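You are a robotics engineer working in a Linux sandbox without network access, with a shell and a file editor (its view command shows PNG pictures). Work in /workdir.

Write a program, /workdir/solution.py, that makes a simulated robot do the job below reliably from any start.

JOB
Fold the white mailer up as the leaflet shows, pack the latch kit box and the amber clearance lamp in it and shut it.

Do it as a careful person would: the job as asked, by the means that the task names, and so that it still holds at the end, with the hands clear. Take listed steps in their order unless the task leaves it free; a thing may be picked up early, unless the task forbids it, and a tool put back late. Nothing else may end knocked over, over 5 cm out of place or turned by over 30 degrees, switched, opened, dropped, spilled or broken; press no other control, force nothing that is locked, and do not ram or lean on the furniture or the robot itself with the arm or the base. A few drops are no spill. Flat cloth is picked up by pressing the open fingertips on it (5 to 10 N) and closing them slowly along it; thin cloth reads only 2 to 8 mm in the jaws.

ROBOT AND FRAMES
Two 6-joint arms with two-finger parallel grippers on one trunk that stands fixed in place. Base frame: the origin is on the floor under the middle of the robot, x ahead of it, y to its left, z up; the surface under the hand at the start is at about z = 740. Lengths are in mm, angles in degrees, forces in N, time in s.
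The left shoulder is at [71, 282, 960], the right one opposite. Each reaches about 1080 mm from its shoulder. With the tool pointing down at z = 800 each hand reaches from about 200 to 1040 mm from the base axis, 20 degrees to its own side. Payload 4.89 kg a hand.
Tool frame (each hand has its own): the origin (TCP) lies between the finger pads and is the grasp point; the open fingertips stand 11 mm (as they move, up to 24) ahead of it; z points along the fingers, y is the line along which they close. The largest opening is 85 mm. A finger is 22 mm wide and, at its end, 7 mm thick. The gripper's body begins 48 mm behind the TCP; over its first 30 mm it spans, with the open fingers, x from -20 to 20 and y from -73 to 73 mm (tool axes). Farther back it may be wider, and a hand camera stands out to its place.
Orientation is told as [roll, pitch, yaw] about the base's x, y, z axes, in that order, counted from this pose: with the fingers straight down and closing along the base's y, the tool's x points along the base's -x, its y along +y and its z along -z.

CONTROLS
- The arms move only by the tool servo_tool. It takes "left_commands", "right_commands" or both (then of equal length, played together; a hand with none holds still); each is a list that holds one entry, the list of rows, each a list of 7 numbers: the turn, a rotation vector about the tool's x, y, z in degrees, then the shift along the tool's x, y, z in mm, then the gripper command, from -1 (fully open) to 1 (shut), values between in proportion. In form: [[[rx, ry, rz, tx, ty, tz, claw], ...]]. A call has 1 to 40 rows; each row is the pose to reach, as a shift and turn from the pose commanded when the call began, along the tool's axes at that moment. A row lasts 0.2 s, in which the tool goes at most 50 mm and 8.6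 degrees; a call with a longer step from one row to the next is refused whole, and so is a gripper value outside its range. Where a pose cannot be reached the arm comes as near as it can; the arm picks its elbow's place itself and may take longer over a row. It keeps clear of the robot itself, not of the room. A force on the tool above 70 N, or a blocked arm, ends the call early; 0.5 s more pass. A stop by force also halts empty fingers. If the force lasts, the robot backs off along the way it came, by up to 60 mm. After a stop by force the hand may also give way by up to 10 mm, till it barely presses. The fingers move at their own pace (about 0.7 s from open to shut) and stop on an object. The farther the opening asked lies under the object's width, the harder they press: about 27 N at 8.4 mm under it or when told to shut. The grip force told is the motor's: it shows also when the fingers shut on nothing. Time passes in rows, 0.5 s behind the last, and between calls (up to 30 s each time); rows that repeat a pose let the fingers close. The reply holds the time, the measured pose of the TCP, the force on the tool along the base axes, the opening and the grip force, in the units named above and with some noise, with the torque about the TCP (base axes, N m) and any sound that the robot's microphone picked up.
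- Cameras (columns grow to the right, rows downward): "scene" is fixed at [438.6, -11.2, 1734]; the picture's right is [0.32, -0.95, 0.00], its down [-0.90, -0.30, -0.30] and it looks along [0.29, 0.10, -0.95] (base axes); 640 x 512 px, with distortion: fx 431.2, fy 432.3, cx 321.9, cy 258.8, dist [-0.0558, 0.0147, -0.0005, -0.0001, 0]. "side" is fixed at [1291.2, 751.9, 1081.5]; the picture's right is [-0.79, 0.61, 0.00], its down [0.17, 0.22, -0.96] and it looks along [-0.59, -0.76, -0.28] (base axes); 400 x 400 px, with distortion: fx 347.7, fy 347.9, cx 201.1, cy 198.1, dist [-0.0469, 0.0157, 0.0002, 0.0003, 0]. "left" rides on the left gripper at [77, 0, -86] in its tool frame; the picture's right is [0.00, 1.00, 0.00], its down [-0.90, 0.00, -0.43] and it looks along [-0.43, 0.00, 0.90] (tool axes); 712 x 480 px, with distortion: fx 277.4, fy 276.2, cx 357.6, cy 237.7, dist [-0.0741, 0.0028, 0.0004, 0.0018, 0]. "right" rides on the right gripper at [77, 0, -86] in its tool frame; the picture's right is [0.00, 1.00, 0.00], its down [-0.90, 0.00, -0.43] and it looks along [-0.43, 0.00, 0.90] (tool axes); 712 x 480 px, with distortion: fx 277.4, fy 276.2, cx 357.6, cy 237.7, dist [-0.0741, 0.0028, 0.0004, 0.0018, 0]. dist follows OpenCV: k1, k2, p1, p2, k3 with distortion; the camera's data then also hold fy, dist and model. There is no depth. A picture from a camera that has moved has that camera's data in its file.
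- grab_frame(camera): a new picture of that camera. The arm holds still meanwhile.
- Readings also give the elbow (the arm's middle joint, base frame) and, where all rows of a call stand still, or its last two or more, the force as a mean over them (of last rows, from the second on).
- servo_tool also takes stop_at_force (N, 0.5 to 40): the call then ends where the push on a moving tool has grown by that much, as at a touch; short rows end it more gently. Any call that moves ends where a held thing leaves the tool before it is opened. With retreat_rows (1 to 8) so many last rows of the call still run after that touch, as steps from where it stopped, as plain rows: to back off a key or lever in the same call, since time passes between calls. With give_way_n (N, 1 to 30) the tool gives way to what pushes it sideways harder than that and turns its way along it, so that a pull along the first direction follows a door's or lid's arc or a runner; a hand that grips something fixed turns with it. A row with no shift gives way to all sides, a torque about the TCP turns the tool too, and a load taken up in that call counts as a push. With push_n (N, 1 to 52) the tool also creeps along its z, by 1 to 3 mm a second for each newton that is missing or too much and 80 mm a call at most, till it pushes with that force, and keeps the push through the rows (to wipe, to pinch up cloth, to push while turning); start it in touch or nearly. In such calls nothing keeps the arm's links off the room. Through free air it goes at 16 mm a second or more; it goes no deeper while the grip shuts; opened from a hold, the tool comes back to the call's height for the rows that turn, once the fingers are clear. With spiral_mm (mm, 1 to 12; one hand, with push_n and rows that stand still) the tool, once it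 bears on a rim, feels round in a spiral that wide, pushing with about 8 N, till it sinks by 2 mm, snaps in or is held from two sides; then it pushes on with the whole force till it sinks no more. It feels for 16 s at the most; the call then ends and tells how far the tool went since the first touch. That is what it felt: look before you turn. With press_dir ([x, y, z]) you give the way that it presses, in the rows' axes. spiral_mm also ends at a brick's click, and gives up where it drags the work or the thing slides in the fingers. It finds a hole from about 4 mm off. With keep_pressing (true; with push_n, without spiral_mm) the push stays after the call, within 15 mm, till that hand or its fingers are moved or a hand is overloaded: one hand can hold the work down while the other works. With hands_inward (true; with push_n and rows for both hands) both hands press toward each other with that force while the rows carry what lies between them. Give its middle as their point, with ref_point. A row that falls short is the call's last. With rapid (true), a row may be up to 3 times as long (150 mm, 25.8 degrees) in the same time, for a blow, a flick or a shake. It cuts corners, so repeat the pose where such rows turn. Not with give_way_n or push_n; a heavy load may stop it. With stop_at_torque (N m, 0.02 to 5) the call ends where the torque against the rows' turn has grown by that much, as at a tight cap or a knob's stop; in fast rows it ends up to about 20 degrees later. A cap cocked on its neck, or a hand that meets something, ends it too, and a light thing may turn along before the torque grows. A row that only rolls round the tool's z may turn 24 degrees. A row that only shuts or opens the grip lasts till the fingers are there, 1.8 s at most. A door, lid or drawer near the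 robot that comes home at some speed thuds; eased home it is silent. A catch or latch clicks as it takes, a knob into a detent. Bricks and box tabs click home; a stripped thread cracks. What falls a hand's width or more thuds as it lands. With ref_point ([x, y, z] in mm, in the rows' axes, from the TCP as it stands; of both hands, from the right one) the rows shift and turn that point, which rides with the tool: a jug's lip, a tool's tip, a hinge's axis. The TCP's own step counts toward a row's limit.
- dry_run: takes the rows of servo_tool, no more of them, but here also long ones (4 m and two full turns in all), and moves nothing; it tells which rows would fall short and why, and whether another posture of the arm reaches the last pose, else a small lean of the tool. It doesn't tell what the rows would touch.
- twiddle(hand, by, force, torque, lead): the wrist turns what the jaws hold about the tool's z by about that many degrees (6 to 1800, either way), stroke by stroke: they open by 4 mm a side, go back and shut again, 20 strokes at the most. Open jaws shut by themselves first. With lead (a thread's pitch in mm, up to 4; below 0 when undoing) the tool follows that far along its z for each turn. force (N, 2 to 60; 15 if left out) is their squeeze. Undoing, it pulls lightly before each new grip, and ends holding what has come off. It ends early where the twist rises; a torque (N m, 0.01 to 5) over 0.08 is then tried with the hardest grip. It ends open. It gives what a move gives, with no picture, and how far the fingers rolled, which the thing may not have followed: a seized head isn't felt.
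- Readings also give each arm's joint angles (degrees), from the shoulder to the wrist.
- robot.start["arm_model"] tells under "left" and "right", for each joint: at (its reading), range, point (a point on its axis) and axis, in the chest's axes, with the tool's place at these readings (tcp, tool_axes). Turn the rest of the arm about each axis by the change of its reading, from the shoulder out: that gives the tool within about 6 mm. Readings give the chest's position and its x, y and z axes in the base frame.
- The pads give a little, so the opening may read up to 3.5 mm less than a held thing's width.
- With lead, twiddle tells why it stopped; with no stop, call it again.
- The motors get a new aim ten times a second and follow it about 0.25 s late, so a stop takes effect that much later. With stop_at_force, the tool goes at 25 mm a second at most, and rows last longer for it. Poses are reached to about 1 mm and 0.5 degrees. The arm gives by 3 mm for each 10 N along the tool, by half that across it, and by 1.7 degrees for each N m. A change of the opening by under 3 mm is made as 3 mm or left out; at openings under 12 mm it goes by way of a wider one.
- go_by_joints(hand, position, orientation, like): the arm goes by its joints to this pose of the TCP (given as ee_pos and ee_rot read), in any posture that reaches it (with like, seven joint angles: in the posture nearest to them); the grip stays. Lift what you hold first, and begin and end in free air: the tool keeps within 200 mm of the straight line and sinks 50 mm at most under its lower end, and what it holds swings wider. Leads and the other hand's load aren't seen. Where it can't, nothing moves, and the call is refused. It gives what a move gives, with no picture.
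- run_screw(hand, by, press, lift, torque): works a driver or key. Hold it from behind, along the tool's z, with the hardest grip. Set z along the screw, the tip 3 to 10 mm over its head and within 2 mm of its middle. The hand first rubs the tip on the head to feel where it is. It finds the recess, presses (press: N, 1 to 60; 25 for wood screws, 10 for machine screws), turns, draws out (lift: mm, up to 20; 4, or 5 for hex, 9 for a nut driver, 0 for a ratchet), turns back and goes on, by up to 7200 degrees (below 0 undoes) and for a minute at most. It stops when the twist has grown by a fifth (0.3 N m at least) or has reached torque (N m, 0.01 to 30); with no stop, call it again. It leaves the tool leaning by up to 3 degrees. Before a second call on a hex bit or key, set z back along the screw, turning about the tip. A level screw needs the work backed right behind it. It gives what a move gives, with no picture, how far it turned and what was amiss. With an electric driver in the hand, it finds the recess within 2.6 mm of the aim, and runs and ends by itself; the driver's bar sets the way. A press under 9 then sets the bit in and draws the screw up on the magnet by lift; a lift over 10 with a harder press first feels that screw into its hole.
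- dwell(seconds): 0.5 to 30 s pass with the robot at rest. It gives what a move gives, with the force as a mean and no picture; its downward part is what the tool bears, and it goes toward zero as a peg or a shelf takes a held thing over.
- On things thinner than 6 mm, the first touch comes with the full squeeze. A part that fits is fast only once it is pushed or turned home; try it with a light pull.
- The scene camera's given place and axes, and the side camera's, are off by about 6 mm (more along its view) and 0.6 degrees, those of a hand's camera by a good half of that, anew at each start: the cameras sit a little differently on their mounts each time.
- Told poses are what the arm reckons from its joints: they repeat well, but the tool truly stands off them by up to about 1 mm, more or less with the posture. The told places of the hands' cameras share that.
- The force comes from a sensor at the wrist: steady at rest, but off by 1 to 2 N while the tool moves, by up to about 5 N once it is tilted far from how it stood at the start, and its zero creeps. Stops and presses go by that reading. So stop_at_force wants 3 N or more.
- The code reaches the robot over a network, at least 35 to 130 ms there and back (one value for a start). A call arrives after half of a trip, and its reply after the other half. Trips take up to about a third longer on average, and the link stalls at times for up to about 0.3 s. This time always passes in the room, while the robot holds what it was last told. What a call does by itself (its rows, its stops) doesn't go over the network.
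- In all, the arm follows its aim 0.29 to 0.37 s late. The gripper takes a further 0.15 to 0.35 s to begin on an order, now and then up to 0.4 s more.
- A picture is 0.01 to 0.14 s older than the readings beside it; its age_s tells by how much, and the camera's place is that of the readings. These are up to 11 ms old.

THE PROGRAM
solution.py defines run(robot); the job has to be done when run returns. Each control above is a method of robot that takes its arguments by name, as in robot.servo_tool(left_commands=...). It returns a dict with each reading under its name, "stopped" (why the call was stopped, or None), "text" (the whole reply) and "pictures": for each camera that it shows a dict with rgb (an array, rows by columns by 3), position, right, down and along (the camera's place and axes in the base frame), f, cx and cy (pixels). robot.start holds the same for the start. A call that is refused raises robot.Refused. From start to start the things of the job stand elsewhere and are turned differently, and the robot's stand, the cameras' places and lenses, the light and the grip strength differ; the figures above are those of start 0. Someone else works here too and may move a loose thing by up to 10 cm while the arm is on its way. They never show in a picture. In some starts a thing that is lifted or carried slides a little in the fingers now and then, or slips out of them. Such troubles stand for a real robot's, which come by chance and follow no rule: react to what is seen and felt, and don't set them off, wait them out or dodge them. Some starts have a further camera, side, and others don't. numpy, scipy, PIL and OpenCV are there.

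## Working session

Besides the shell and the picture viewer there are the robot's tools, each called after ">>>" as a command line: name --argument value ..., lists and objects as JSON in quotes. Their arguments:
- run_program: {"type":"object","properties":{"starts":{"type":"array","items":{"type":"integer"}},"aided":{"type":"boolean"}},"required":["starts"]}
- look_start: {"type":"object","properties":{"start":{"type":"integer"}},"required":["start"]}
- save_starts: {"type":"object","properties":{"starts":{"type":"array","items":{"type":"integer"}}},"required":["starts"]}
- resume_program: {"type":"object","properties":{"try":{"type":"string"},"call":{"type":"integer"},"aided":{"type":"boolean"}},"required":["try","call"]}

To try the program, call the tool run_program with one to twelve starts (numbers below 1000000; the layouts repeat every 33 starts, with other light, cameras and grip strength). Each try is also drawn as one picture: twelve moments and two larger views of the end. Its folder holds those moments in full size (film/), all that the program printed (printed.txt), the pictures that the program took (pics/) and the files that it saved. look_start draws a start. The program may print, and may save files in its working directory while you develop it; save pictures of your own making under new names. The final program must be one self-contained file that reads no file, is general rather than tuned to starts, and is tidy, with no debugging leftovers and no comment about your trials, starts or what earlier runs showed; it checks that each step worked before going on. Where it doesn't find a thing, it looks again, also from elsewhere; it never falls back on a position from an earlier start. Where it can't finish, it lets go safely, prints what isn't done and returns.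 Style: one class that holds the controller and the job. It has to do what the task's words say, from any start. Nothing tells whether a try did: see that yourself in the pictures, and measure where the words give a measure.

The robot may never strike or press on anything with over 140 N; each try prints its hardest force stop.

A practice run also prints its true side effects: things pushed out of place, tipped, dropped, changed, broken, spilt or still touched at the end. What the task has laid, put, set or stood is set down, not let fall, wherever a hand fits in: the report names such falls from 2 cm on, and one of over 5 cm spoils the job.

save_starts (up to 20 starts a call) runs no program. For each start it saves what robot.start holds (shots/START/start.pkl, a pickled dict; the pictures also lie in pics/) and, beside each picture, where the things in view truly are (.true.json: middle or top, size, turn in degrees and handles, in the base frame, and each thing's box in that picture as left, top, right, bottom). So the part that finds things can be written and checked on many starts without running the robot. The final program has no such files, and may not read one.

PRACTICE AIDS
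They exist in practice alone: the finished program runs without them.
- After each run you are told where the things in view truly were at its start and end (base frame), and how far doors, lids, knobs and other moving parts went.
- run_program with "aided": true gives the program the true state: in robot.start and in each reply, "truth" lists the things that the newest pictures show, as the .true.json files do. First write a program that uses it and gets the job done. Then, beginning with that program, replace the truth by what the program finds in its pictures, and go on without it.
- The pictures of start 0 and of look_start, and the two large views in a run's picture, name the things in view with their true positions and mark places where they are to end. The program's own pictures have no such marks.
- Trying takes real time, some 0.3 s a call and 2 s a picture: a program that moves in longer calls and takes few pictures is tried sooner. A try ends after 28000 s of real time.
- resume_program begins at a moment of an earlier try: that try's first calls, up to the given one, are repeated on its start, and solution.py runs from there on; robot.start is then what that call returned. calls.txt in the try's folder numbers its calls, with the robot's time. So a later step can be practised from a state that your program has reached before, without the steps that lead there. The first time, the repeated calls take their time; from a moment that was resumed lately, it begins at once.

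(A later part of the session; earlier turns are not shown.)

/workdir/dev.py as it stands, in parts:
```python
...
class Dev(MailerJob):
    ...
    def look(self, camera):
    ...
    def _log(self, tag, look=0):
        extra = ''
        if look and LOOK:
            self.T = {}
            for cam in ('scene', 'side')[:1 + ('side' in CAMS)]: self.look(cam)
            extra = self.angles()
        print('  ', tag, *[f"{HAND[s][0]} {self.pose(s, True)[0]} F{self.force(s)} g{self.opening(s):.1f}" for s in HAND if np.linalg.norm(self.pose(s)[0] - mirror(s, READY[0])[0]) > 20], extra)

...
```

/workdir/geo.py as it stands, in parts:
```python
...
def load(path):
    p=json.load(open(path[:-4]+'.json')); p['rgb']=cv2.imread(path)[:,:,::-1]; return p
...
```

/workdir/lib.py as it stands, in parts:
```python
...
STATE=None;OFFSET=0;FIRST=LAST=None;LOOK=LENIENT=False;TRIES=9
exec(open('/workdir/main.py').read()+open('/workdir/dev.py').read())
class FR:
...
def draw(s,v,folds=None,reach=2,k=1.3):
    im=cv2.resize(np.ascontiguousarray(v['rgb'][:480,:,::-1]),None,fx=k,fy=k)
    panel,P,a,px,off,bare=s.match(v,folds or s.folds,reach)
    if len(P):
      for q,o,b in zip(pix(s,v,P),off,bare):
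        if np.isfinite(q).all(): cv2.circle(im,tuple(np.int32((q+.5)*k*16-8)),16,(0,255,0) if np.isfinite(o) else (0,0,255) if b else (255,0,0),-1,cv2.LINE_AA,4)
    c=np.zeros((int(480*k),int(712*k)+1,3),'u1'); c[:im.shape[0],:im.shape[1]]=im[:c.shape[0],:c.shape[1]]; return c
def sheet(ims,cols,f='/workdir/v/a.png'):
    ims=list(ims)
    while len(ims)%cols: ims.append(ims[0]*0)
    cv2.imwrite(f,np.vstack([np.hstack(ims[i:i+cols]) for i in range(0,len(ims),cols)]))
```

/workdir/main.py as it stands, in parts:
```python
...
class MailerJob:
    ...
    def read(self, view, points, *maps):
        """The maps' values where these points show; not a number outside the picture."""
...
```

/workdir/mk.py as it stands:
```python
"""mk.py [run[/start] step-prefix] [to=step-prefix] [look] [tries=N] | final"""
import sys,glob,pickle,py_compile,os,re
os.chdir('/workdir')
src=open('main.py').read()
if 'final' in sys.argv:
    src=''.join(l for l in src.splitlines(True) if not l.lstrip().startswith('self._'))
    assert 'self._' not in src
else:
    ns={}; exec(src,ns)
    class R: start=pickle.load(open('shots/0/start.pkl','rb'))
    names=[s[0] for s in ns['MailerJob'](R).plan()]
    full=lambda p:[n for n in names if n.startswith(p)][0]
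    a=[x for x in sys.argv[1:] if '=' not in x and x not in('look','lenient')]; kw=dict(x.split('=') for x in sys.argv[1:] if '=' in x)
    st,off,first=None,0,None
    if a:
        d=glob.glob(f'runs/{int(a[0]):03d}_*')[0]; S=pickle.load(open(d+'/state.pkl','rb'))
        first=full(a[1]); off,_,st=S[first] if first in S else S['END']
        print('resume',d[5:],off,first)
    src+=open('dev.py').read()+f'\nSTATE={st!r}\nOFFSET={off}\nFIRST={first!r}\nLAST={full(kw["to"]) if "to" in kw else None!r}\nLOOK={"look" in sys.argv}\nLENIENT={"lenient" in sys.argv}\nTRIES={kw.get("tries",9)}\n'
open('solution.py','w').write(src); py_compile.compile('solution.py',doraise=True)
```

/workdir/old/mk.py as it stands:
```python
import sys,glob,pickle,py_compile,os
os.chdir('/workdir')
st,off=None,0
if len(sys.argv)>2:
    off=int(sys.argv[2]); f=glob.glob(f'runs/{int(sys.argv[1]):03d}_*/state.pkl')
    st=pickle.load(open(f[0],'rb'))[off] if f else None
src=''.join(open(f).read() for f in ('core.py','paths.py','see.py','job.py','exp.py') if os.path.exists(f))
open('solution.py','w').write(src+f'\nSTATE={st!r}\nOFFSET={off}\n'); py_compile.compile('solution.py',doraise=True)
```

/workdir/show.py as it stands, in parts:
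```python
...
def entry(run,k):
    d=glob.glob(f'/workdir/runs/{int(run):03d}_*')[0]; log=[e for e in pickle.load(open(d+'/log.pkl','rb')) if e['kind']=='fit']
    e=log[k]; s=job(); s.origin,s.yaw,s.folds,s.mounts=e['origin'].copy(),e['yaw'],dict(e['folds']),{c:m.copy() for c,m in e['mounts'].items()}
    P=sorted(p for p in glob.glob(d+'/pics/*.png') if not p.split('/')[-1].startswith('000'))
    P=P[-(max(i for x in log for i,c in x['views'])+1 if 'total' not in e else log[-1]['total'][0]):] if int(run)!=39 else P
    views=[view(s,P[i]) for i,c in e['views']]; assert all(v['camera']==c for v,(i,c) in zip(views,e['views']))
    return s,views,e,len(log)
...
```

>>> run_program --starts '[1]' --aided true

```text
start 1: the program ran to its end; ended at 919 s after 477 calls; force stops 0; side effects: none; picture: runs/041_start1/film.png
truly, at the start (base frame, mm): white mailer middle [785.0, 111.0, 741.0], turned -161.0 degrees; latch kit box middle [954.0, 309.0, 749.0], turned -145.0 degrees; white mailer inside top [786.0, 107.0, 743.0], turned -161.0 degrees; amber clearance lamp middle [488.0, -145.0, 749.0], turned -152.0 degrees; white mailer right inner wall middle [601.0, 49.0, 741.0], turned to 0.0 degrees (shut 90.0, open 0.0); white mailer right lid wing middle [739.0, -84.0, 741.0], turned to 0.0 degrees (shut 90.0, open 0.0); white mailer right back ear middle [703.0, -5.0, 741.0], turned to 0.0 degrees (shut 90.0, open 0.0); white mailer right front ear middle [650.0, 154.0, 741.0], turned to -0.0 degrees (shut 90.0, open 0.0); white mailer right wall top middle [633.0, 60.0, 741.0], turned to 0.0 degrees (shut 90.0, open 0.0); brown bullet plug middle [656.0, -372.0, 746.0], turned 45.0 degrees; white mailer right outer wall middle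 [666.0, 71.0, 741.0], turned to -0.0 degrees (shut 90.0, open 0.0); white mailer front wall middle [757.0, 191.0, 741.0], turned to 0.0 degrees (shut 90.0, open 0.0); brown bullet plug middle [634.0, -395.0, 746.0], turned 45.0 degrees; green bullet plug middle [617.0, -411.0, 746.0], turned 45.0 degrees; green bullet plug middle [595.0, -434.0, 746.0], turned 45.0 degrees
truly, at the end (base frame, mm): white mailer middle [665.0, 3.0, 741.0], turned -107.0 degrees; latch kit box middle [681.0, 40.0, 752.0], turned 164.0 degrees; white mailer inside top [668.0, 1.0, 743.0], turned -107.0 degrees; amber clearance lamp middle [660.0, -21.0, 752.0], turned 162.0 degrees; white mailer left lid wing middle [685.0, 80.0, 816.0], turned to 95.4 degrees (shut 90.0, open 0.0); white mailer left wall top middle [691.0, 89.0, 804.0], turned to 92.6 degrees (shut 90.0, open 0.0); white mailer right lid wing middle [638.0, -74.0, 816.0], turned to 93.3 degrees (shut 90.0, open 0.0); white mailer right wall top middle [638.0, -84.0, 804.0], turned to 92.7 degrees (shut 90.0, open 0.0); white mailer left front ear middle [663.0, 97.0, 771.0], turned to 89.5 degrees (shut 90.0, open 0.0); white mailer right front ear middle [610.0, -75.0, 771.0], turned to 89.5 degrees (shut 90.0, open 0.0); white mailer left outer wall middle [692.0, 92.0, 773.0], turned to 89.6 degrees (shut 90.0, open 0.0); white mailer right outer wall middle [637.0, -87.0, 773.0], turned to 89.6 degrees (shut 90.0, open 0.0); white mailer left inner wall middle [690.0, 85.0, 773.0], turned to 86.7 degrees (shut 90.0, open 0.0); white mailer right inner wall middle [639.0, -80.0, 773.0], turned to 86.6 degrees (shut 90.0, open 0.0); white mailer tuck flap middle [607.0, 20.0, 858.0], turned to 49.6 degrees (shut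 90.0, open 0.0); white mailer left back ear middle [719.0, 80.0, 771.0], turned to 89.5 degrees (shut 90.0, open 0.0)
truly, parts that move: white mailer right inner wall turns from 90 (shut) to 0 (open) degrees: 0 at the start, 0 to 109.8 on the way, 86.6 at the end; white mailer right lid wing turns from 90 (shut) to 0 (open) degrees: 0 at the start, 0 to 157.7 on the way, 93.3 at the end; white mailer right back ear turns from 90 (shut) to 0 (open) degrees: 0 at the start, -49.5 to 148.2 on the way, 89.5 at the end; white mailer right front ear turns from 90 (shut) to 0 (open) degrees: -0 at the start, -33 to 144.9 on the way, 89.5 at the end; white mailer right wall top turns from 90 (shut) to 0 (open) degrees: 0 at the start, 0 to 97.1 on the way, 92.7 at the end; white mailer right outer wall turns from 90 (shut) to 0 (open) degrees: -0 at the start, -0.3 to 90.4 on the way, 89.6 at the end; white mailer front wall turns from 90 (shut) to 0 (open) degrees: 0 at the start, 0 to 149.8 on the way, 91 at the end; white mailer lid turns from 90 (shut) to 0 (open) degrees: -0 at the start, -24.5 to 87.7 on the way, 54.1 at the end
106.5 moved [0. 0. 0.] n 466/4 sd 0.23 ERR [ 0.2 -0.2] 0.2
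   scan right wing: 94.5 (39, median 10) -> 93.0 true 93.5 LOwall=90/86
== fold the left wing #411 t=770
   !! stopped in row 3 (left hand): the held thing left the tool; the commanded pose is now the measured one
   held r [ 96.1 -14.   62.6] F[ 1.2 -2.4 23.5] g51.9 
   fit [660.5   0.4] -106.6 moved [-0.   0.5 -0. ] n 471/1 sd 0.24 ERR [0.2 0.2] -0.0
   over l [-42.9  32.7 114.9] F[-1.1 -0.6  0.7] g0.0 r [ 96.2 -15.1  62.1] F[ 1.2 -2.6 22.1] g51.9 
   fit [659.4   1.7] -105.3 moved [-1.  -1.5  1.3] n 422/1 sd 0.25 ERR [0.2 0.5] -0.3
   fit [659.4   1.8] -105.2 moved [-0.1 -0.   0. ] n 451/1 sd 0.24 ERR [0.1 0.4] -0.3
   scan left wing: 112.0 (28, median 26) -> 111.6 true 95.6 Lwing=96/112 ROwall=90/86
== fold the tuck flap #433 t=816
   pinched l [-35.3  67.6 192.9] F[ 0.3 -0.6 -0.2] g2.7 r [ 97.  -15.5  62. ] F[ 1.3 -1.9 21.3] g51.9 
   over l [-34.8  58.5 174.6] F[-1.3  1.1  7.4] g2.7 r [ 97.1 -14.7  61.9] F[ 1.3 -0.8 20.1] g51.6 
   fit [661.1   1.7] -105.8 moved [-0.4  1.7 -0.5] n 365/1 sd 0.23 ERR [0.5 0.3] -0.3
   fit [661.1   1.7] -105.8 moved [-0. -0.  0.] n 415/1 sd 0.23 ERR [0.5 0.2] -0.2
   scan tuck flap: 50.0 (53, median 42) -> 48.6 true 48.7 Lwing=96/111 ROwall=90/86
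== shut the lid #444 t=848
   !! stopped in row 3 (right hand): the held thing left the tool; the commanded pose is now the measured one
   held r [ 96.9 -13.   62.6] F[ 0.5 -1.3 21.9] g51.9 
   fit [661.    1.8] -105.7 moved [-0.  -0.1  0. ] n 406/1 sd 0.24 ERR [0.5 0.2] -0.2
   down l [-16.3  63.8 162.6] F[-0.9 -0.8  5.2] g70.8 r [ 96.6 -13.3  62.3] F[ 0.7 -0.6 21.9] g51.9 
   in l [-16.2  -6.2  78.6] F[-1.4  0.4  8.2] g79.5 r [ 97.1 -13.2  62. ] F[ 1.8 -0.6 21.4] g52.5 
   !! stopped in row 6 (left hand): the held thing left the tool; the commanded pose is now the measured one
   low l [-15.3 -15.   66.3] F[-1.5  1.6  6.6] g83.7 r [ 97.3 -12.6  61.2] F[ 4.9 -1.  21.5] g52.5 
   pressed l [  1.  -38.   68.1] F[-1.7 -5.  21.3] g0.0 r [ 97.1 -11.3  60.2] F[ 3.9  1.6 18.5] g52.8 
   !! stopped in row 3 (right hand): the held thing left the tool; the commanded pose is now the measured one
   fit [664.7   2.3] -106.9 moved [-1.5  3.3 -1.2] n 228/1 sd 0.27 ERR [0.3 0.1] 0.2
   fit [664.6   2.3] -107.0 moved [ 0.  -0.  -0.1] n 351/1 sd 0.27 ERR [0.4 0.1] 0.0
   scan lid: 113.0 (100, median 23) -> 113.1 true None LOwall=90/86 Lwing=95/110 ROwall=90/86 Tflap=50/89
   CHECK WOULD FAIL lid
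The mailer is folded, packed and shut.
```

```bash
cd /workdir; cut -c1-190 runs/041_start1/printed.txt | head -150
```

```text
== choose a place #0 t=0
   search (1.7677643299102783, np.float64(-72.0), array([-108.,   90.,    0.]))
   fit [788.9 108. ] -161.3 moved [ 1.1 -0.4  0.7] n 378/0 sd 0.28 
   blob latch kit box [85.  48.7]
   blob amber clearance lamp [84.6 34.3]
   goal (array([650.,  -5., 740.]), -105.0) [0.  0.  0.6 0.  0.  0.  0.  0. ]
== lay the lamp aside #2 t=3
   blob amber clearance lamp [84.5 34.6]
   blob amber clearance lamp [84.4 34.2]
   blob amber clearance lamp [82.2 31.5]
   seen amber clearance lamp (array([368.2, 141.4]), np.float64(9.7)) true (array([366. , 143.5,   9. ]), np.float64(9.3), 0)
   grip l [ 201.6 -460.6  260.2] F[0.2 0.7 0.2] g0.0 r [368.4 140.8   6.2] F[ 0.4 -1.3 -0.2] g36.0 
   down l [ 201.5 -460.6  260.2] F[0.3 0.8 0.1] g0.0 r [432.3  90.3   6.1] F[ 0.5 -1.1  1.1] g36.0 
   blob amber clearance lamp [78.  24.4]
== lay the blank ready #18 t=22
   search (1.6928131580352783, np.float64(0.0), array([-0.6, -0.8,  0. ]))
   fit [788.9 108. ] -161.3 moved [ 0.6  0.8 -0. ] n 378/0 sd 0.28 
   drag [167.7  62.7   0. ] 56.3
   pressed l [-88.3 -55.6   3.2] F[0.5 0.3 8. ] g0.0 r [ 88.  134.3   5. ] F[ 1.7 -0.7  8.1] g0.0 
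   dragged l [148.6 -40.6   3.3] F[-4.7 -0.3  6.5] g0.0 r [126.1 217.    5. ] F[ 3.8 -3.3  8.8] g0.0 
   search (1.7488638162612915, np.float64(27.0), array([111.4,  35.2,   0. ]))
   fit [696.3  38.8] -134.7 moved [-1.   1.5 -0.4] n 377/0 sd 0.28 
   drag [63.7 -2.2  0. ] 29.7
   pressed l [-114.7  -21.7    3.6] F[0.5 0.1 8.2] g0.0 r [114.4 100.9   4.8] F[ 1.2 -0.9  8.5] g0.0 
   dragged l [-21.9 -81.9   3.5] F[-3.   2.4  7.8] g0.0 r [105.  144.    4.7] F[ 4.2 -1.4  6.7] g0.0 
   search (1.75687837600708, np.float64(24.0), array([42.7, -1. ,  0. ]))
   fit [664.8   9. ] -110.9 moved [ 0.3 -0.7 -0.2] n 378/0 sd 0.29 ERR [2.3 4.9] -0.0
   drag [18.4 -8.8  0. ] 5.9
   pressed l [-124.     0.3    4. ] F[-0.1 -0.4  8.7] g0.0 r [123.2  78.7   4.5] F[ 0.5 -1.7  8.6] g0.0 
   dragged l [-106.2  -21.3    4.1] F[-2.5  3.3  8.4] g0.0 r [131.3  83.    4.5] F[-2.2 -3.5  7.1] g0.0 
   search (1.7200406789779663, np.float64(6.0), array([16.6, -4.8,  0. ]))
   fit [653.   -1.7] -105.9 moved [-2.6 -2.1 -1. ] n 379/0 sd 0.30 ERR [2.6 3.8] 0.4
   drag [ 4. -2.  0.] 0.9
== check the cameras #75 t=128
   search (1.6908246278762817, np.float64(0.0), array([-0.4,  1.4,  0. ]))
   fit [653.   -1.7] -105.9 moved [ 0.4 -1.4 -0. ] n 379/0 sd 0.30 ERR [2.6 3.8] 0.4
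   fit [649.2   1.6] -106.2 moved [-2.1 -4.5 -0.2] n 2253/3 sd 0.12 ERR [ 0.6 -0.2] -0.1
   mounts [2.01, 2.93, 0.35, 0.32, 0.34, 0.29] [-1.95, -1.16, 4.03, -0.24, -0.05, 0.41] [-0.23, -1.26, 5.52, -0.27, 0.15, 0.21] 739.7449490446313
== raise the back wall #86 t=142
   held r [39.3 87.1  8.6] F[ 1.8 -6.6 23.7] g0.0 
   fit [649.4   1.7] -106.1 moved [-0.2  0.2  0. ] n 744/0 sd 0.16 ERR [ 0.5 -0.4] -0.2
   edge -2.6 -0.1
   edge l [ -35.8 -120.6   -0.2] F[-1.2 -6.9  1.8] g0.0 r [39.4 88.3  8.7] F[ 1.5 -3.1 22.8] g0.0 
   arc l [-35.5 -41.  142.5] F[-2.6 -4.5  4.7] g0.0 r [39.7 89.9  8.8] F[ 0.8  1.3 22.2] g0.0 
   fit [649.9   0.9] -106.0 moved [0.6 0.7 0.1] n 374/2 sd 0.22 ERR [ 0.2 -0.2] -0.1
   fit [649.9   0.9] -106.0 moved [-0. -0.  0.] n 678/2 sd 0.18 ERR [ 0.2 -0.2] -0.1
   scan back wall: 20.0 (264, median -18) -> 19.3 true 19.4 
   over l [ -1.  -44.8   6.6] F[-1.8  1.2 24.7] g0.0 r [49.5 14.7 31. ] F[ 1.7 11.3 25.3] g0.0 
   fit [649.8   0.9] -106.1 moved [ 0.1 -0.1 -0.1] n 403/3 sd 0.22 ERR [ 0.1 -0.2] -0.0
   fit [649.8   0.9] -106.1 moved [ 0. -0.  0.] n 615/3 sd 0.19 ERR [ 0.1 -0.2] -0.0
   scan back wall: 90.0 (122, median -12) -> 89.9 true 90.1 
== bend the front wall #135 t=252
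   held l [-45.8 -14.9  10. ] F[ 1.8 -7.4 33. ] g0.0 
   fit [649.9   0.9] -106.1 moved [-0.   0.1 -0.1] n 661/4 sd 0.20 ERR [ 0.1 -0.1] -0.1
   edge -5.2 -0.2
   edge l [-46.2 -12.1   9.9] F[ 1.4  2.5 29.8] g0.0 r [ -23.3 -118.3    0.3] F[  1.4 -11.3  -0.4] g0.0 
   arc l [-46.3 -11.8   9.8] F[ 1.2  3.3 29.5] g0.0 r [-23.7 -87.4  53.9] F[ 2.8 -7.8  5. ] g0.0 
   fit [653.6   0.7] -105.6 moved [-0.8  3.7  0.6] n 425/3 sd 0.25 ERR [ 0.4 -0.3] -0.2
   fit [653.8   0.8] -105.6 moved [-0.1  0.1 -0. ] n 667/3 sd 0.19 ERR [ 0.3 -0.2] -0.2
   scan front wall: 25.0 (228, median 20) -> 26.3 true 26.8 
== raise the front wall #170 t=313
   held l [-185.1    1.1    6.5] F[ 3.1 -4.  26.1] g68.7 
   fit [652.7   1.3] -105.4 moved [-0.3 -1.2  0.2] n 693/2 sd 0.16 ERR [ 0.  -0.4] -0.1
   over l [-185.1    3.1    6.6] F[ 3.6 -0.9 24.7] g68.4 r [-50.5 -13.2  30.8] F[ 4.9 -6.9 22.7] g0.0 
   fit [656.8   0.5] -104.5 moved [-0.2  4.1  1. ] n 537/2 sd 0.20 ERR [ 0.3 -0.1] -0.0
   fit [656.9   0.5] -104.5 moved [-0.   0.2 -0. ] n 675/2 sd 0.18 ERR [0.2 0. ] -0.0
   scan front wall: 90.0 (111, median 66) -> 87.7 true None 
== fold the right back ear #190 t=363
   over l [-184.8    1.8    6.5] F[ 3.9 -1.5 25.7] g68.7 r [62.4 28.  25.4] F[-0.7 -2.2  0.1] g0.0 
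   fit [656.8   0.8] -104.5 moved [-0.3 -0.2 -0.1] n 577/9 sd 0.20 ERR [ 0.3 -0.1] -0.1
   fit [656.7   0.6] -104.5 moved [ 0.2 -0.1 -0. ] n 684/0 sd 0.18 ERR [ 0.4 -0.2] -0.1
   scan right back ear: 86.0 (33, median 16) -> 86.4 true 88.0 
== fold the right front ear #198 t=387
   over l [-184.8    2.1    6.4] F[ 1.8 -1.7 25.5] g68.7 r [ 64.  -23.3  26.7] F[ 0.6 -0.   0. ] g0.0 
   fit [656.5   0.8] -104.6 moved [-0.1 -0.2 -0. ] n 715/0 sd 0.17 ERR [ 0.3 -0.4] -0.1
   fit [656.6   0.8] -104.6 moved [-0.  0. -0.] n 728/0 sd 0.16 ERR [ 0.3 -0.4] -0.1
   scan right front ear: 81.2 (12, median 5) -> 82.9 true 85.9 RFear=86/83
== fold the left back ear #206 t=409
   !! stopped in row 3 (left hand): the held thing left the tool; the commanded pose is now the measured one
   held r [ 89.9 -18.2   1.8] F[ 2.5 -1.8 27.4] g74.4 
   fit [656.9   0.6] -104.6 moved [ 0.1  0.3 -0.1] n 532/0 sd 0.25 ERR [ 0.4 -0.1] -0.1
   over l [-62.3  28.4  27.1] F[-1.1  1.3  1.3] g0.0 r [ 89.7 -18.5   1.7] F[ 2.7 -2.1 28. ] g74.4 
   fit [656.8   0.7] -104.6 moved [-0.1 -0.   0. ] n 527/0 sd 0.24 ERR [ 0.5 -0.2] -0.0
   fit [656.9   0.7] -104.6 moved [-0.1 -0.  -0. ] n 545/0 sd 0.23 ERR [ 0.4 -0.2] -0.0
   scan left back ear: 115.0 (24, median 18) -> 114.7 true None RBear=88/90
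   CHECK WOULD FAIL left back ear
== fold the left front ear #228 t=455
   over l [-64.3 -25.2  26.3] F[-1.   1.5  0.3] g0.0 r [ 89.8 -18.3   1.7] F[ 2.6 -1.6 27.9] g74.4 
   fit [657.1   0.6] -104.6 moved [ 0.1  0.3 -0. ] n 575/0 sd 0.23 ERR [ 0.6 -0.2] 0.0
   fit [657.1   0.6] -104.6 moved [-0. -0.  0.] n 587/0 sd 0.23 ERR [ 0.5 -0.2] 0.0
   scan left front ear: 102.9 (10, median 6) -> 102.7 true 88.4 LFear=88/103
   CHECK WOULD FAIL left front ear
== square the front wall #236 t=477
   fit [658.1   0.3] -105.0 moved [ 0.   1.1 -0.4] n 490/0 sd 0.23 ERR [0.6 0.3] -0.1
   fit [658.2   0.3] -105.0 moved [-0.   0.1 -0. ] n 583/0 sd 0.23 ERR [0.6 0.4] -0.1
   scan front wall: 87.8 (80, median 50) -> 88.6 true 89.0 
== square the back wall #241 t=486
   fit [657.9   0.3] -104.9 moved [ 0.2 -0.3  0.2] n 375/0 sd 0.33 ERR [0.8 0. ] 0.0
   fit [657.9   0.4] -104.9 moved [-0.2  0.  -0. ] n 565/0 sd 0.24 ERR [0.6 0.1] 0.0
   scan back wall: 92.7 (88, median 4) -> 91.6 true 90.8 
== bend the left wall #246 t=497
   edge -0.8 -0.1
   edge l [-230.3   -0.1    1.1] F[-8.   0.1  0.3] g0.0 r [ 89.9 -18.6   1.7] F[ 2.3 -1.2 27.6] g74.4 
   arc l [-201.9   -0.2   52.4] F[-5.4 -0.8  5. ] g0.0 r [ 89.9 -18.5   1.7] F[ 2.  -0.7 27.6] g74.4 
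   fit [658.1   0.5] -104.9 moved [-0.1  0.2 -0.1] n 470/0 sd 0.32 ERR [0.5 0.2] -0.0
   fit [658.1   0.5] -104.9 moved [ 0. -0.  0.] n 537/0 sd 0.28 ERR [0.5 0.2] -0.0
   scan left inner wall: 17.5 (68, median 17) -> 18.0 true 18.8 RBear=88/90
== lock the left wall #264 t=523
   outer l [-98.9 -19.4  55.7] F[-1.3  2.3 -0.8] g0.0 r [ 90.2 -18.5   1.6] F[ 2.4 -0.7 28. ] g74.4 
   top l [-78.1 -19.4  71.3] F[-2.5 -0.5  4.7] g0.0 r [ 90.4 -18.5   1.5] F[ 3.2 -0.2 27. ] g74.7 
   open l [-77.1 -20.   71.5] F[0.7 0.3 1.7] g62.4 r [ 90.4 -18.5   1.5] F[ 3.6 -0.3 27.1] g74.7 
   !! stopped in row 5 (left hand): the held thing left the tool; the commanded pose is now the measured one
   down l [-82.1 -20.4  26.5] F[1.3 1.  1.3] g27.3 r [ 89.6 -18.4   0.6] F[ 4.6 -6.  34.5] g76.5 
   shut l [-91.  -20.2  32. ] F[-2.4  0.2 -1.7] g9.3 r [ 89.3 -18.3   0.7] F[ 3.9 -5.2 34.6] g76.5 
   ** heard: click, click
   home l [-85.6 -20.3  63.7] F[-0.1 -6.3 23.2] g0.0 r [ 89.5 -18.    0.7] F[ 3.8 -3.4 33.5] g75.9 
   fit [659.1   0.6] -105.1 moved [-0.4  1.  -0.2] n 402/0 sd 0.41 ERR [0.4 0.2] -0.2
   fit [658.8  -0. ] -105.0 moved [ 0.7 -0.2  0.1] n 462/3 sd 0.29 ERR [1.1 0.1] -0.1
   scan left outer wall: 86.3 (30, median 16) -> 86.3 true None RBear=88/91
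== bend the right wall #287 t=570
   !! stopped in row 3 (right hand): the held thing left the tool; the commanded pose is now the measured one
   held l [-97.2 -13.7  63.4] F[-0.6 -0.8 22.4] g51.6 
   fit [659.3   0.7] -104.9 moved [-0.8  0.3  0.1] n 536/8 sd 0.24 ERR [0.2 0.4] 0.1
   edge -2.6 -0.3
   edge l [-96.5 -13.8  63.5] F[-1.2 -0.7 22.4] g51.6 r [228.6  -0.7  -0.1] F[10.3  1.4  1.8] g0.0 
   arc l [-96.4 -13.7  63.5] F[-1.  -0.6 22. ] g51.6 r [199.4  -0.5  50.8] F[ 3.9 -0.7  3.4] g0.0 
   fit [659.6   1.4] -105.0 moved [-0.8  0.1 -0.1] n 426/2 sd 0.30 ERR [ 0.6 -0.2] -0.0
   fit [659.5   1.4] -105.1 moved [ 0. -0. -0.] n 529/2 sd 0.23 ERR [ 0.6 -0.3] -0.1
   scan right inner wall: 20.0 (104, median 34) -> 20.1 true 18.5 LOwall=90/86
== lock the right wall #319 t=618
   outer l [-98.2 -13.2  63.9] F[-6.  -0.7 21.6] g52.5 r [ 98.1 -19.6  55.5] F[ 0.6 -0.4 -0.2] g0.0 
   top l [-98.2 -13.3  63.9] F[-6.  -0.6 21.4] g52.5 r [ 79.  -19.6  71.1] F[3.5 1.3 6.1] g0.0 
   open l [-98.1 -13.2  63.9] F[-5.8 -0.4 21.4] g52.5 r [ 77.  -20.2  71.5] F[0.2 0.5 1.7] g62.1 
   down l [-97.9 -13.1  63.9] F[-4.9 -0.3 21.3] g52.5 r [ 81.8 -20.   26. ] F[-2.   1.   2.4] g26.7 
   shut l [-95.6 -12.8  63.5] F[ 0.   0.2 21.2] g52.5 r [ 89.3 -19.7  31.4] F[-4.2  0.1 -1.9] g9.3 
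   ** heard: click, click
   home l [-95.1 -13.   63.5] F[ 0.9  1.  20.3] g51.9 r [ 84.8 -19.9  65.5] F[-0.8 -1.3 23.9] g0.0 
   fit [662.2   1.6] -105.0 moved [-0.9  2.5  0. ] n 324/13 sd 0.41 ERR [-0.7  0. ] -0.0
   fit [662.2   1.9] -105.1 moved [-0.3 -0.1 -0.1] n 424/13 sd 0.24 ERR [-1. -0.] -0.1
   scan right outer wall: 86.3 (82, median 32) -> 86.3 true None LOwall=90/86
== pack the latch kit box #341 t=660
   !! stopped in row 3 (left hand): the held thing left the tool; the commanded pose is now the measured one
   blob latch kit box [84.2 48.4]
   blob latch kit box [119.7  49. ]
   blob latch kit box [83.6 48.5]
   seen latch kit box (array([-372.3,  201.8]), np.float64(139.8)) true (array([-372.4,  201.9,    9.3]), np.float64(140.1), 0)
   grip l [-373.6  201.4    6.9] F[ 0.2 -0.4  0.8] g48.0 
   fit [662.1   1.3] -105.1 moved [ 0.6  0.1 -0. ] n 553/1 sd 0.22 ERR [-0.3  0. ] -0.1
   blob latch kit box [82. 48.]
   seen latch kit box (array([-19.1, -15.6]), np.float64(90.0)) true (array([-19.3, -15.6,  92.3]), np.float64(90.1), 1)
```

View /workdir/runs/041_start1/film.png

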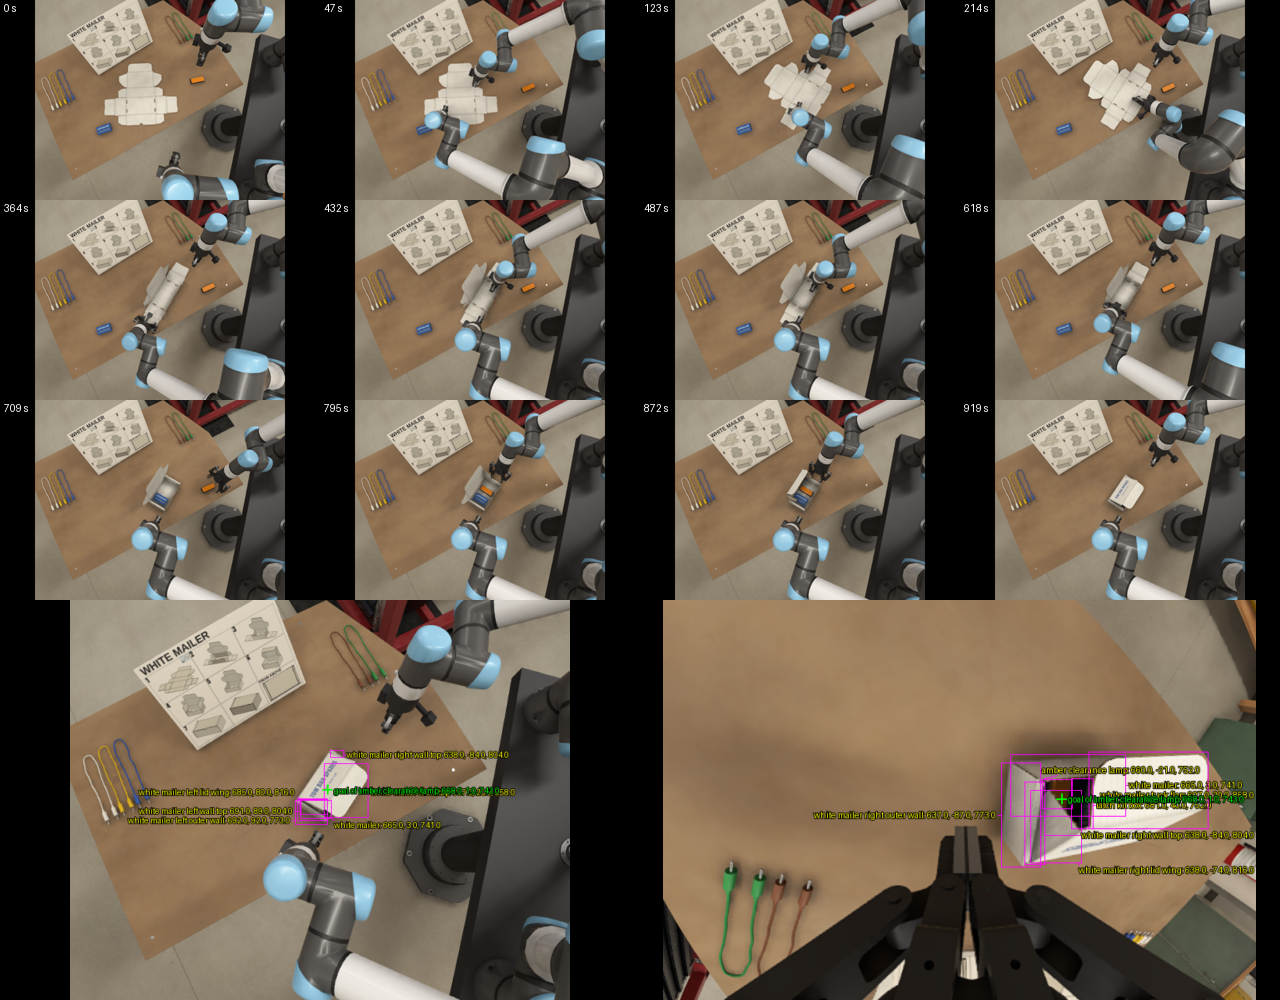

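```bash
cd /workdir && cut -c1-190 runs/041_start1/printed.txt | sed -n 150,182p; python3 - <<'E'
s=open('/workdir/dev.py').read()
s=s.replace("for cam in ('scene', 'side')[:1 + ('side' in CAMS)]: self.look(cam)","""for cam in ('scene', 'side', 'left', 'right'):
                try: self.look(cam)
                except self.robot.Refused: pass""")
open('/workdir/dev.py','w').write(s)
E
python3 mk.py 41 shut tries=1 look; cat mont.py
```

```text
   seen latch kit box (array([-19.1, -15.6]), np.float64(90.0)) true (array([-19.3, -15.6,  92.3]), np.float64(90.1), 1)
   down l [-19.    4.3   9.9] F[-0.3  0.1  1.8] g48.0 
   blob latch kit box [84. 48.]
   seen latch kit box (array([-41.5,   6.5]), np.float64(90.0)) true (array([-41.3,   4.3,  12.3]), np.float64(90.1), 0)
== pack the amber clearance lamp #369 t=704
   blob amber clearance lamp [80.8 35.3]
   blob amber clearance lamp [58.4 30.7]
   blob amber clearance lamp [83.5 36.4]
   seen amber clearance lamp (array([ 178. , -215.3]), np.float64(146.3)) true (array([ 178.3, -213.9,    9.3]), np.float64(146.1), 0)
   grip r [ 177.7 -215.5    6.6] F[-0.1 -0.2  0.3] g36.0 
   fit [662.   1.] -105.0 moved [0.3 0.  0.1] n 452/3 sd 0.31 ERR [ 0.1 -0. ] -0.0
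   blob amber clearance lamp [79. 29.]
   seen amber clearance lamp (array([ 23.7, -13.1]), np.float64(90.0)) true (array([ 23.5, -14.4,  92.3]), np.float64(89.0), 0)
   down r [23.7  1.6  9.4] F[-0.1 -0.4  1.5] g36.0 
   blob amber clearance lamp [79. 30.]
   seen amber clearance lamp (array([24.5,  2. ]), np.float64(90.0)) true (array([24.2,  2.3, 12.3]), np.float64(89.0), 0)
== fold the right wing #392 t=734
   held l [-97.1 -13.4  63.2] F[ 0.4 -0.9 22. ] g51.3 
   fit [662.4   1.3] -105.1 moved [-0.5  0.3 -0.1] n 432/8 sd 0.24 ERR [-0.5  0.4] -0.1
   over l [-97.5 -13.7  62.5] F[-0.7 -1.4 19.9] g51.3 r [ 43.5  32.8 114. ] F[-0.3 -1.9 -0.2] g0.0 
   fit [660.1   0.5] -106.6 moved [ 1.4 -2.1 -1.5] n 424/4 sd 0.24 ERR [ 0.2 -0.2] 0.1
   fit [660.1   0.5] -106.5 moved [0. 0. 0.] n 466/4 sd 0.23 ERR [ 0.2 -0.2] 0.2
   scan right wing: 94.5 (39, median 10) -> 93.0 true 93.5 LOwall=90/86
== fold the left wing #411 t=770
   !! stopped in row 3 (left hand): the held thing left the tool; the commanded pose is now the measured one
   held r [ 96.1 -14.   62.6] F[ 1.2 -2.4 23.5] g51.9 
   fit [660.5   0.4] -106.6 moved [-0.   0.5 -0. ] n 471/1 sd 0.24 ERR [0.2 0.2] -0.0
   over l [-42.9  32.7 114.9] F[-1.1 -0.6  0.7] g0.0 r [ 96.2 -15.1  62.1] F[ 1.2 -2.6 22.1] g51.9 
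   fit [659.4   1.7] -105.3 moved [-1.  -1.5  1.3] n 422/1 sd 0.25 ERR [0.2 0.5] -0.3
   fit [659.4   1.8] -105.2 moved [-0.1 -0.   0. ] n 451/1 sd 0.24 ERR [0.1 0.4] -0.3
   scan left wing: 112.0 (28, median 26) -> 111.6 true 95.6 Lwing=96/112 ROwall=90/86
== fold the tuck flap #433 t=816
   pinched l [-35.3  67.6 192.9] F[ 0.3 -0.6 -0.2] g2.7 r [ 97.  -15.5  62. ] F[ 1.3 -1.9 21.3] g51.9 
resume 041_start1 444 shut the lid
import sys,cv2,numpy as np,glob
# mont.py run out cols scale pattern-or-names
run=glob.glob(f'/workdir/runs/{int(sys.argv[1]):03d}_*')[0]; cols=int(sys.argv[2]); sc=float(sys.argv[3])
fs=sorted(glob.glob(run+'/pics/*.png')); fs=[f for f in fs if '/000_' not in f]
sel=sys.argv[4] if len(sys.argv)>4 else ':'
if sel=='film': fs=sorted(glob.glob(run+'/film/*.png'))
elif ':' in sel: fs=eval(f'fs[{sel}]')
else: fs=[fs[int(k)] for k in sel.split(',')]
ims=[]
for f in fs:
    im=cv2.imread(f)
    if 'side' in f: im=cv2.resize(im[110:330,40:366],(712,480),interpolation=cv2.INTER_CUBIC)
    if 'scene' in f and len(sys.argv)>5:
        x,y=map(int,sys.argv[5].split(',')); im=cv2.resize(im[y-100:y+100,x-148:x+148],(712,480),interpolation=cv2.INTER_CUBIC)
    c=np.zeros((480,712,3),'u1'); im=im[:480,:712]; c[:im.shape[0],:im.shape[1]]=im
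    c=cv2.resize(c,None,fx=sc,fy=sc,interpolation=cv2.INTER_AREA); cv2.putText(c,f.split('/')[-1][:-4],(5,18),0,.6,(0,0,255),2); ims.append(c)
while len(ims)%cols: ims.append(ims[0]*0)
cv2.imwrite('/workdir/v/a.png',np.vstack([np.hstack(ims[i:i+cols]) for i in range(0,len(ims),cols)]))
```

>>> resume_program --try "041_start1" --call 444 --aided true

```text
start 1: the program ran to its end; ended at 920 s after 50 calls; force stops 0; side effects: none; picture: runs/042_start1/film.png
truly, at the start (base frame, mm): white mailer middle [785.0, 111.0, 741.0], turned -161.0 degrees; latch kit box middle [954.0, 309.0, 749.0], turned -145.0 degrees; white mailer inside top [786.0, 107.0, 743.0], turned -161.0 degrees; amber clearance lamp middle [488.0, -145.0, 749.0], turned -152.0 degrees; white mailer right inner wall middle [601.0, 49.0, 741.0], turned to 0.0 degrees (shut 90.0, open 0.0); white mailer right lid wing middle [739.0, -84.0, 741.0], turned to 0.0 degrees (shut 90.0, open 0.0); white mailer right back ear middle [703.0, -5.0, 741.0], turned to 0.0 degrees (shut 90.0, open 0.0); white mailer right front ear middle [650.0, 154.0, 741.0], turned to -0.0 degrees (shut 90.0, open 0.0); white mailer right wall top middle [633.0, 60.0, 741.0], turned to 0.0 degrees (shut 90.0, open 0.0); brown bullet plug middle [656.0, -372.0, 746.0], turned 45.0 degrees; white mailer right outer wall middle [666.0, 71.0, 741.0], turned to -0.0 degrees (shut 90.0, open 0.0); white mailer front wall middle [757.0, 191.0, 741.0], turned to 0.0 degrees (shut 90.0, open 0.0); brown bullet plug middle [634.0, -395.0, 746.0], turned 45.0 degrees; green bullet plug middle [617.0, -411.0, 746.0], turned 45.0 degrees; green bullet plug middle [595.0, -434.0, 746.0], turned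 45.0 degrees
truly, at the end (base frame, mm): white mailer left wall top middle [686.0, 89.0, 804.0], turned to 92.8 degrees (shut 90.0, open 0.0); white mailer right wall top middle [637.0, -84.0, 804.0], turned to 92.8 degrees (shut 90.0, open 0.0); white mailer left outer wall middle [687.0, 93.0, 773.0], turned to 89.6 degrees (shut 90.0, open 0.0); white mailer right outer wall middle [636.0, -88.0, 773.0], turned to 89.6 degrees (shut 90.0, open 0.0); white mailer left inner wall middle [685.0, 86.0, 773.0], turned to 86.6 degrees (shut 90.0, open 0.0); white mailer left lid wing middle [684.0, 79.0, 779.0], turned to 95.4 degrees (shut 90.0, open 0.0); white mailer right lid wing middle [641.0, -76.0, 779.0], turned to 93.3 degrees (shut 90.0, open 0.0); white mailer right inner wall middle [638.0, -81.0, 773.0], turned to 86.6 degrees (shut 90.0, open 0.0); white mailer lid middle [662.0, 2.0, 802.0], turned to 91.5 degrees (shut 90.0, open 0.0); white mailer front wall middle [609.0, 17.0, 773.0], turned to 89.3 degrees (shut 90.0, open 0.0); white mailer tuck flap middle [612.0, 16.0, 772.0], turned to 88.1 degrees (shut 90.0, open 0.0); white mailer back wall middle [713.0, -12.0, 773.0], turned to 91.0 degrees (shut 90.0, open 0.0); brown bullet plug middle [656.0, -372.0, 746.0], turned 45.0 degrees; brown bullet plug middle [634.0, -395.0, 746.0], turned 45.0 degrees; green bullet plug middle [617.0, -411.0, 746.0], turned 45.0 degrees; green bullet plug middle [595.0, -434.0, 746.0], turned 45.0 degrees
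truly, parts that move: white mailer right inner wall turns from 90 (shut) to 0 (open) degrees: 0 at the start, 0 to 109.8 on the way, 86.6 at the end; white mailer right lid wing turns from 90 (shut) to 0 (open) degrees: 0 at the start, 0 to 157.7 on the way, 93.3 at the end; white mailer right back ear turns from 90 (shut) to 0 (open) degrees: 0 at the start, -49.5 to 148.2 on the way, 89.7 at the end; white mailer right front ear turns from 90 (shut) to 0 (open) degrees: -0 at the start, -33 to 144.9 on the way, 89.7 at the end; white mailer right wall top turns from 90 (shut) to 0 (open) degrees: 0 at the start, 0 to 97.1 on the way, 92.8 at the end; white mailer right outer wall turns from 90 (shut) to 0 (open) degrees: -0 at the start, -0.3 to 90.4 on the way, 89.6 at the end; white mailer front wall turns from 90 (shut) to 0 (open) degrees: 0 at the start, 0 to 149.8 on the way, 89.3 at the end; white mailer lid turns from 90 (shut) to 0 (open) degrees: -0 at the start, -24.5 to 91.5 on the way, 91.5 at the end
== shut the lid #444 t=849
   !! stopped in row 4 (right hand): the held thing left the tool; the commanded pose is now the measured one
   held r [ 96.3 -13.3  62.8] F[ 0.9 -2.1 22.7] g51.9 
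   fit [661.1   1.7] -105.7 moved [0. 0. 0.] n 406/2 sd 0.23 ERR [0.5 0.3] -0.2
   down l [-15.6  63.2 162.4] F[ 0.7 -1.   5.2] g70.8 r [ 96.1 -13.2  62.6] F[ 0.4 -1.7 21.8] g51.9 LOwall=90/86 Lwing=96/110 lid=0/-5 ROwall=90/86 Tflap=104/49
   in l [-15.8  -6.6  78.3] F[0.2 1.  8.3] g79.2 r [ 96.5 -13.1  62.2] F[ 1.5 -1.6 20.7] g52.5 LOwall=90/86 Lwing=96/110 lid=55/-5 ROwall=90/86 Tflap=112/49
   low l [-15.7 -16.   66.6] F[1.3 1.3 6.5] g85.5 r [ 96.5 -13.   62.2] F[ 1.7 -1.4 20.7] g52.5 LOwall=90/86 Lwing=96/110 lid=81/-5 ROwall=90/86 Tflap=98/49
   pressed l [  0.1 -38.9  61.4] F[-1.  -2.7 14.8] g0.0 r [ 96.4 -13.   62.1] F[ 1.7 -1.2 19.9] g51.9 LOwall=90/86 Lwing=95/110 lid=92/-5 ROwall=90/86 Tflap=88/49
   !! stopped in row 3 (right hand): the held thing left the tool; the commanded pose is now the measured one
   fit [661.6   2.3] -105.6 moved [-0.7  0.3  0.1] n 402/1 sd 0.24 ERR [0.2 0.2] -0.3
   fit [661.6   2.3] -105.6 moved [ 0. -0. -0.] n 523/1 sd 0.24 ERR [0.2 0.2] -0.3
   scan lid: 113.0 (84, median 46) -> 113.2 true 91.5 LOwall=90/86 Lwing=95/110 lid=92/113 ROwall=90/86
  FAILED shut ()
Not done: shut the lid
```

```bash
cd /workdir && python3 mont.py 42 4 0.62 -19:-3 330,260; ls runs/042_start1/pics/*.png | tail -24 | xargs -n1 basename | tr '\n' ' '
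```

```text
496_scene.png 507_left.png 508_right.png 509_scene.png 512_scene.png 513_side.png 514_left.png 515_right.png 517_scene.png 518_side.png 519_left.png 520_right.png 523_scene.png 524_side.png 525_left.png 526_right.png 537_scene.png 538_side.png 539_left.png 540_right.png 544_left.png 545_right.png 546_scene.png 
```

View /workdir/v/a.png

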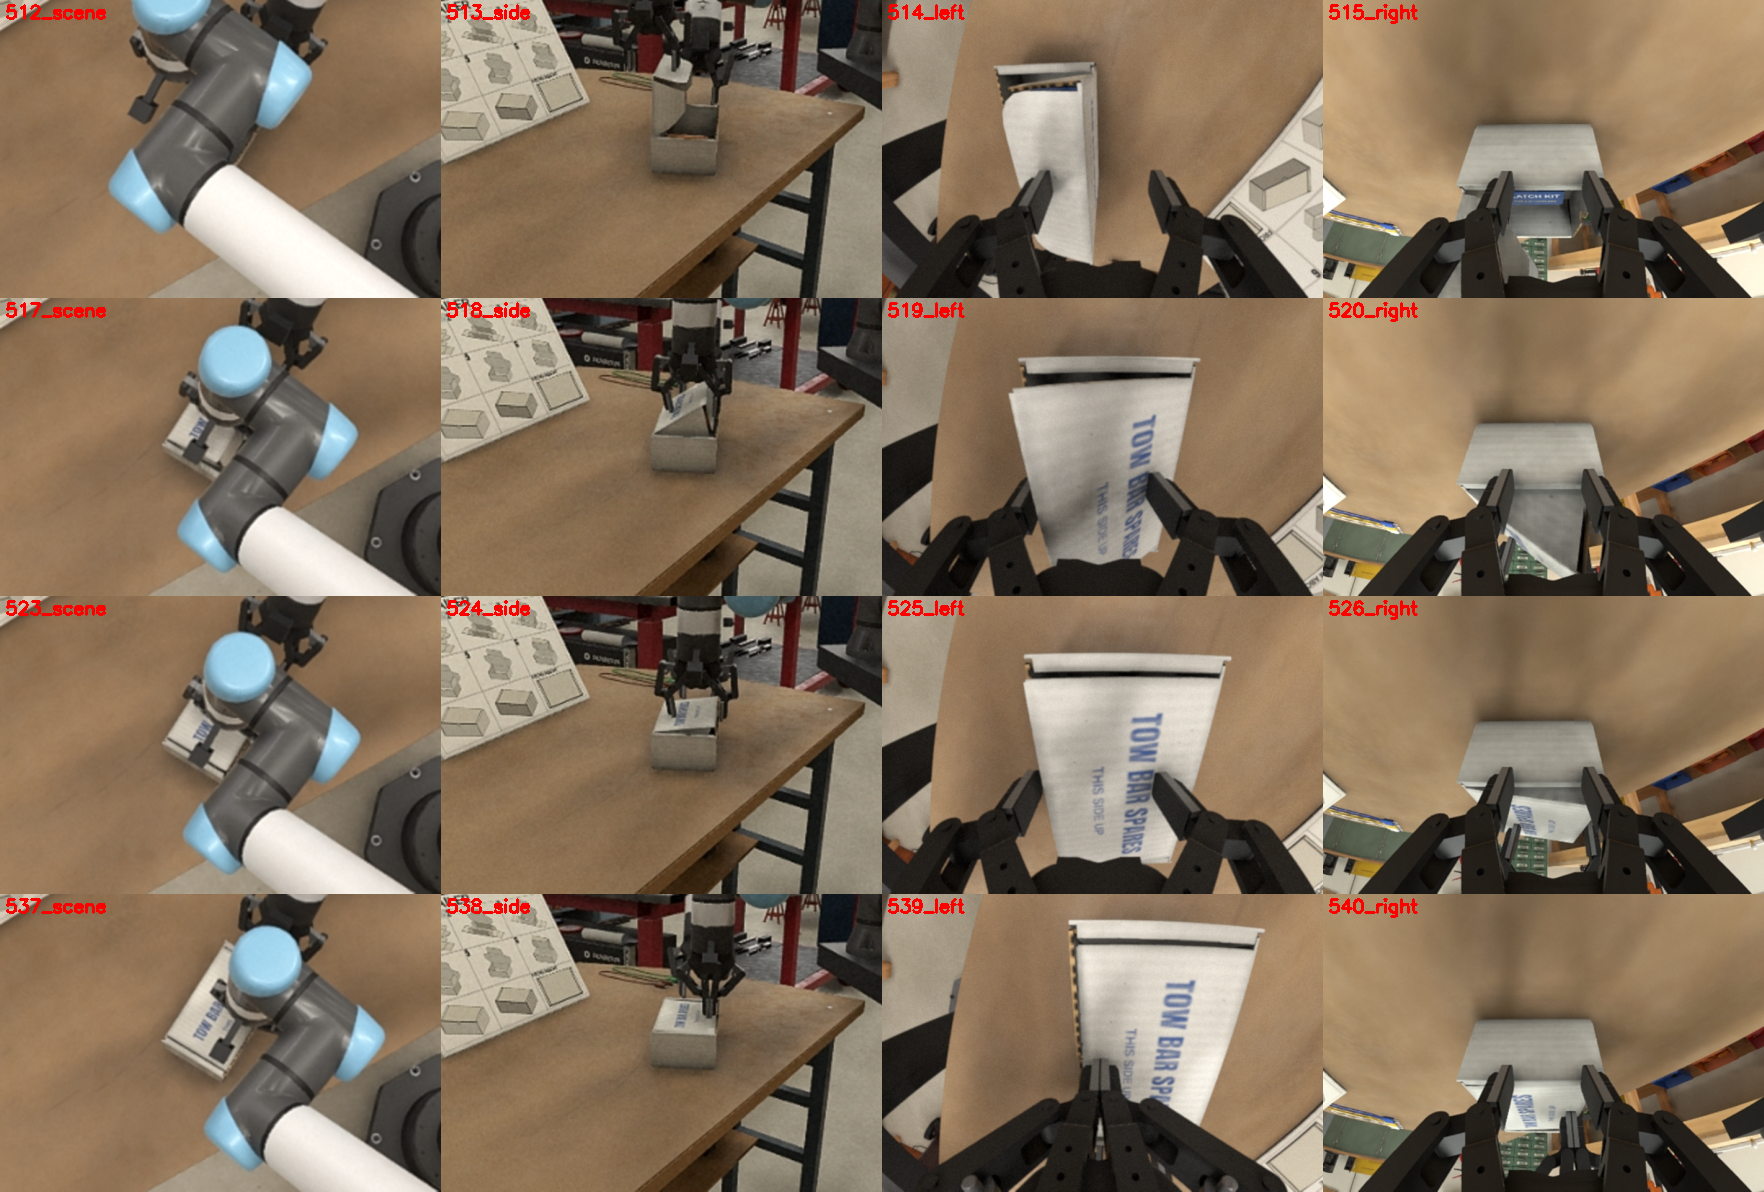

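```bash
cd /workdir && cat > scans.py <<'E'
"""scans.py run name... : pictures of the checks with the true angles"""
from show import *
run=sys.argv[1]; d=glob.glob(f'/workdir/runs/{int(run):03d}_*')[0]; log=pickle.load(open(d+'/log.pkl','rb'))
ims=[]; k=-1
for e in log:
    if e['kind']=='fit': k+=1
    elif any(e['name']==a.replace('_',' ').split(':')[0] for a in sys.argv[2:]):
        cams=[a.split(':')[1] for a in sys.argv[2:] if e['name']==a.replace('_',' ').split(':')[0]][0]
        s,views,f,n=entry(run,k); s.folds.update({a:b for a,b in f['angles'].items() if a in s.folds})
        if e['name'] not in f['angles']: s.folds[e['name']]=88
        print(e['name'],s.folds[e['name']],e['scores'].round())
        ims+=[draw(s,v,k=1.25) for v in views if v['camera'][0] in cams]
sheet(ims,2)
E
python3 scans.py 41 left_back_ear:l left_front_ear:l left_wing:ls right_front_ear:r right_wing:r
```

```text
right front ear 85.9 [ 1.  1.  1.  2.  2.  4.  5.  6.  8. 10. 12. 12. 11. 10.  8.  6.  6.  5.  5.  5.  5.  5.  5.  4.  3.]
left back ear 88 [ 0.  0.  2.  6. 10. 12. 12. 13. 13. 13. 14. 17. 18. 18. 19. 20. 20. 20. 21. 22. 22. 23. 23. 23. 24.]
left front ear 88.4 [ 0.  0.  0.  0.  0.  0.  1.  2.  3.  4.  5.  6.  6.  7.  8.  8.  9.  9. 10. 10. 10.  9.  9. 10. 10.]
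right wing 93.5 [ 3.  5.  8. 10. 13. 15. 18. 28. 39. 39. 28. 17. 13. 12. 10.  9.  9. 10. 10. 10. 10.  9.  9.]
left wing 95.6 [ 8. 10. 13. 16. 18. 20. 22. 24. 26. 27. 26. 26. 26. 27. 28. 28. 28. 28. 27. 27. 28. 27. 27.]
```

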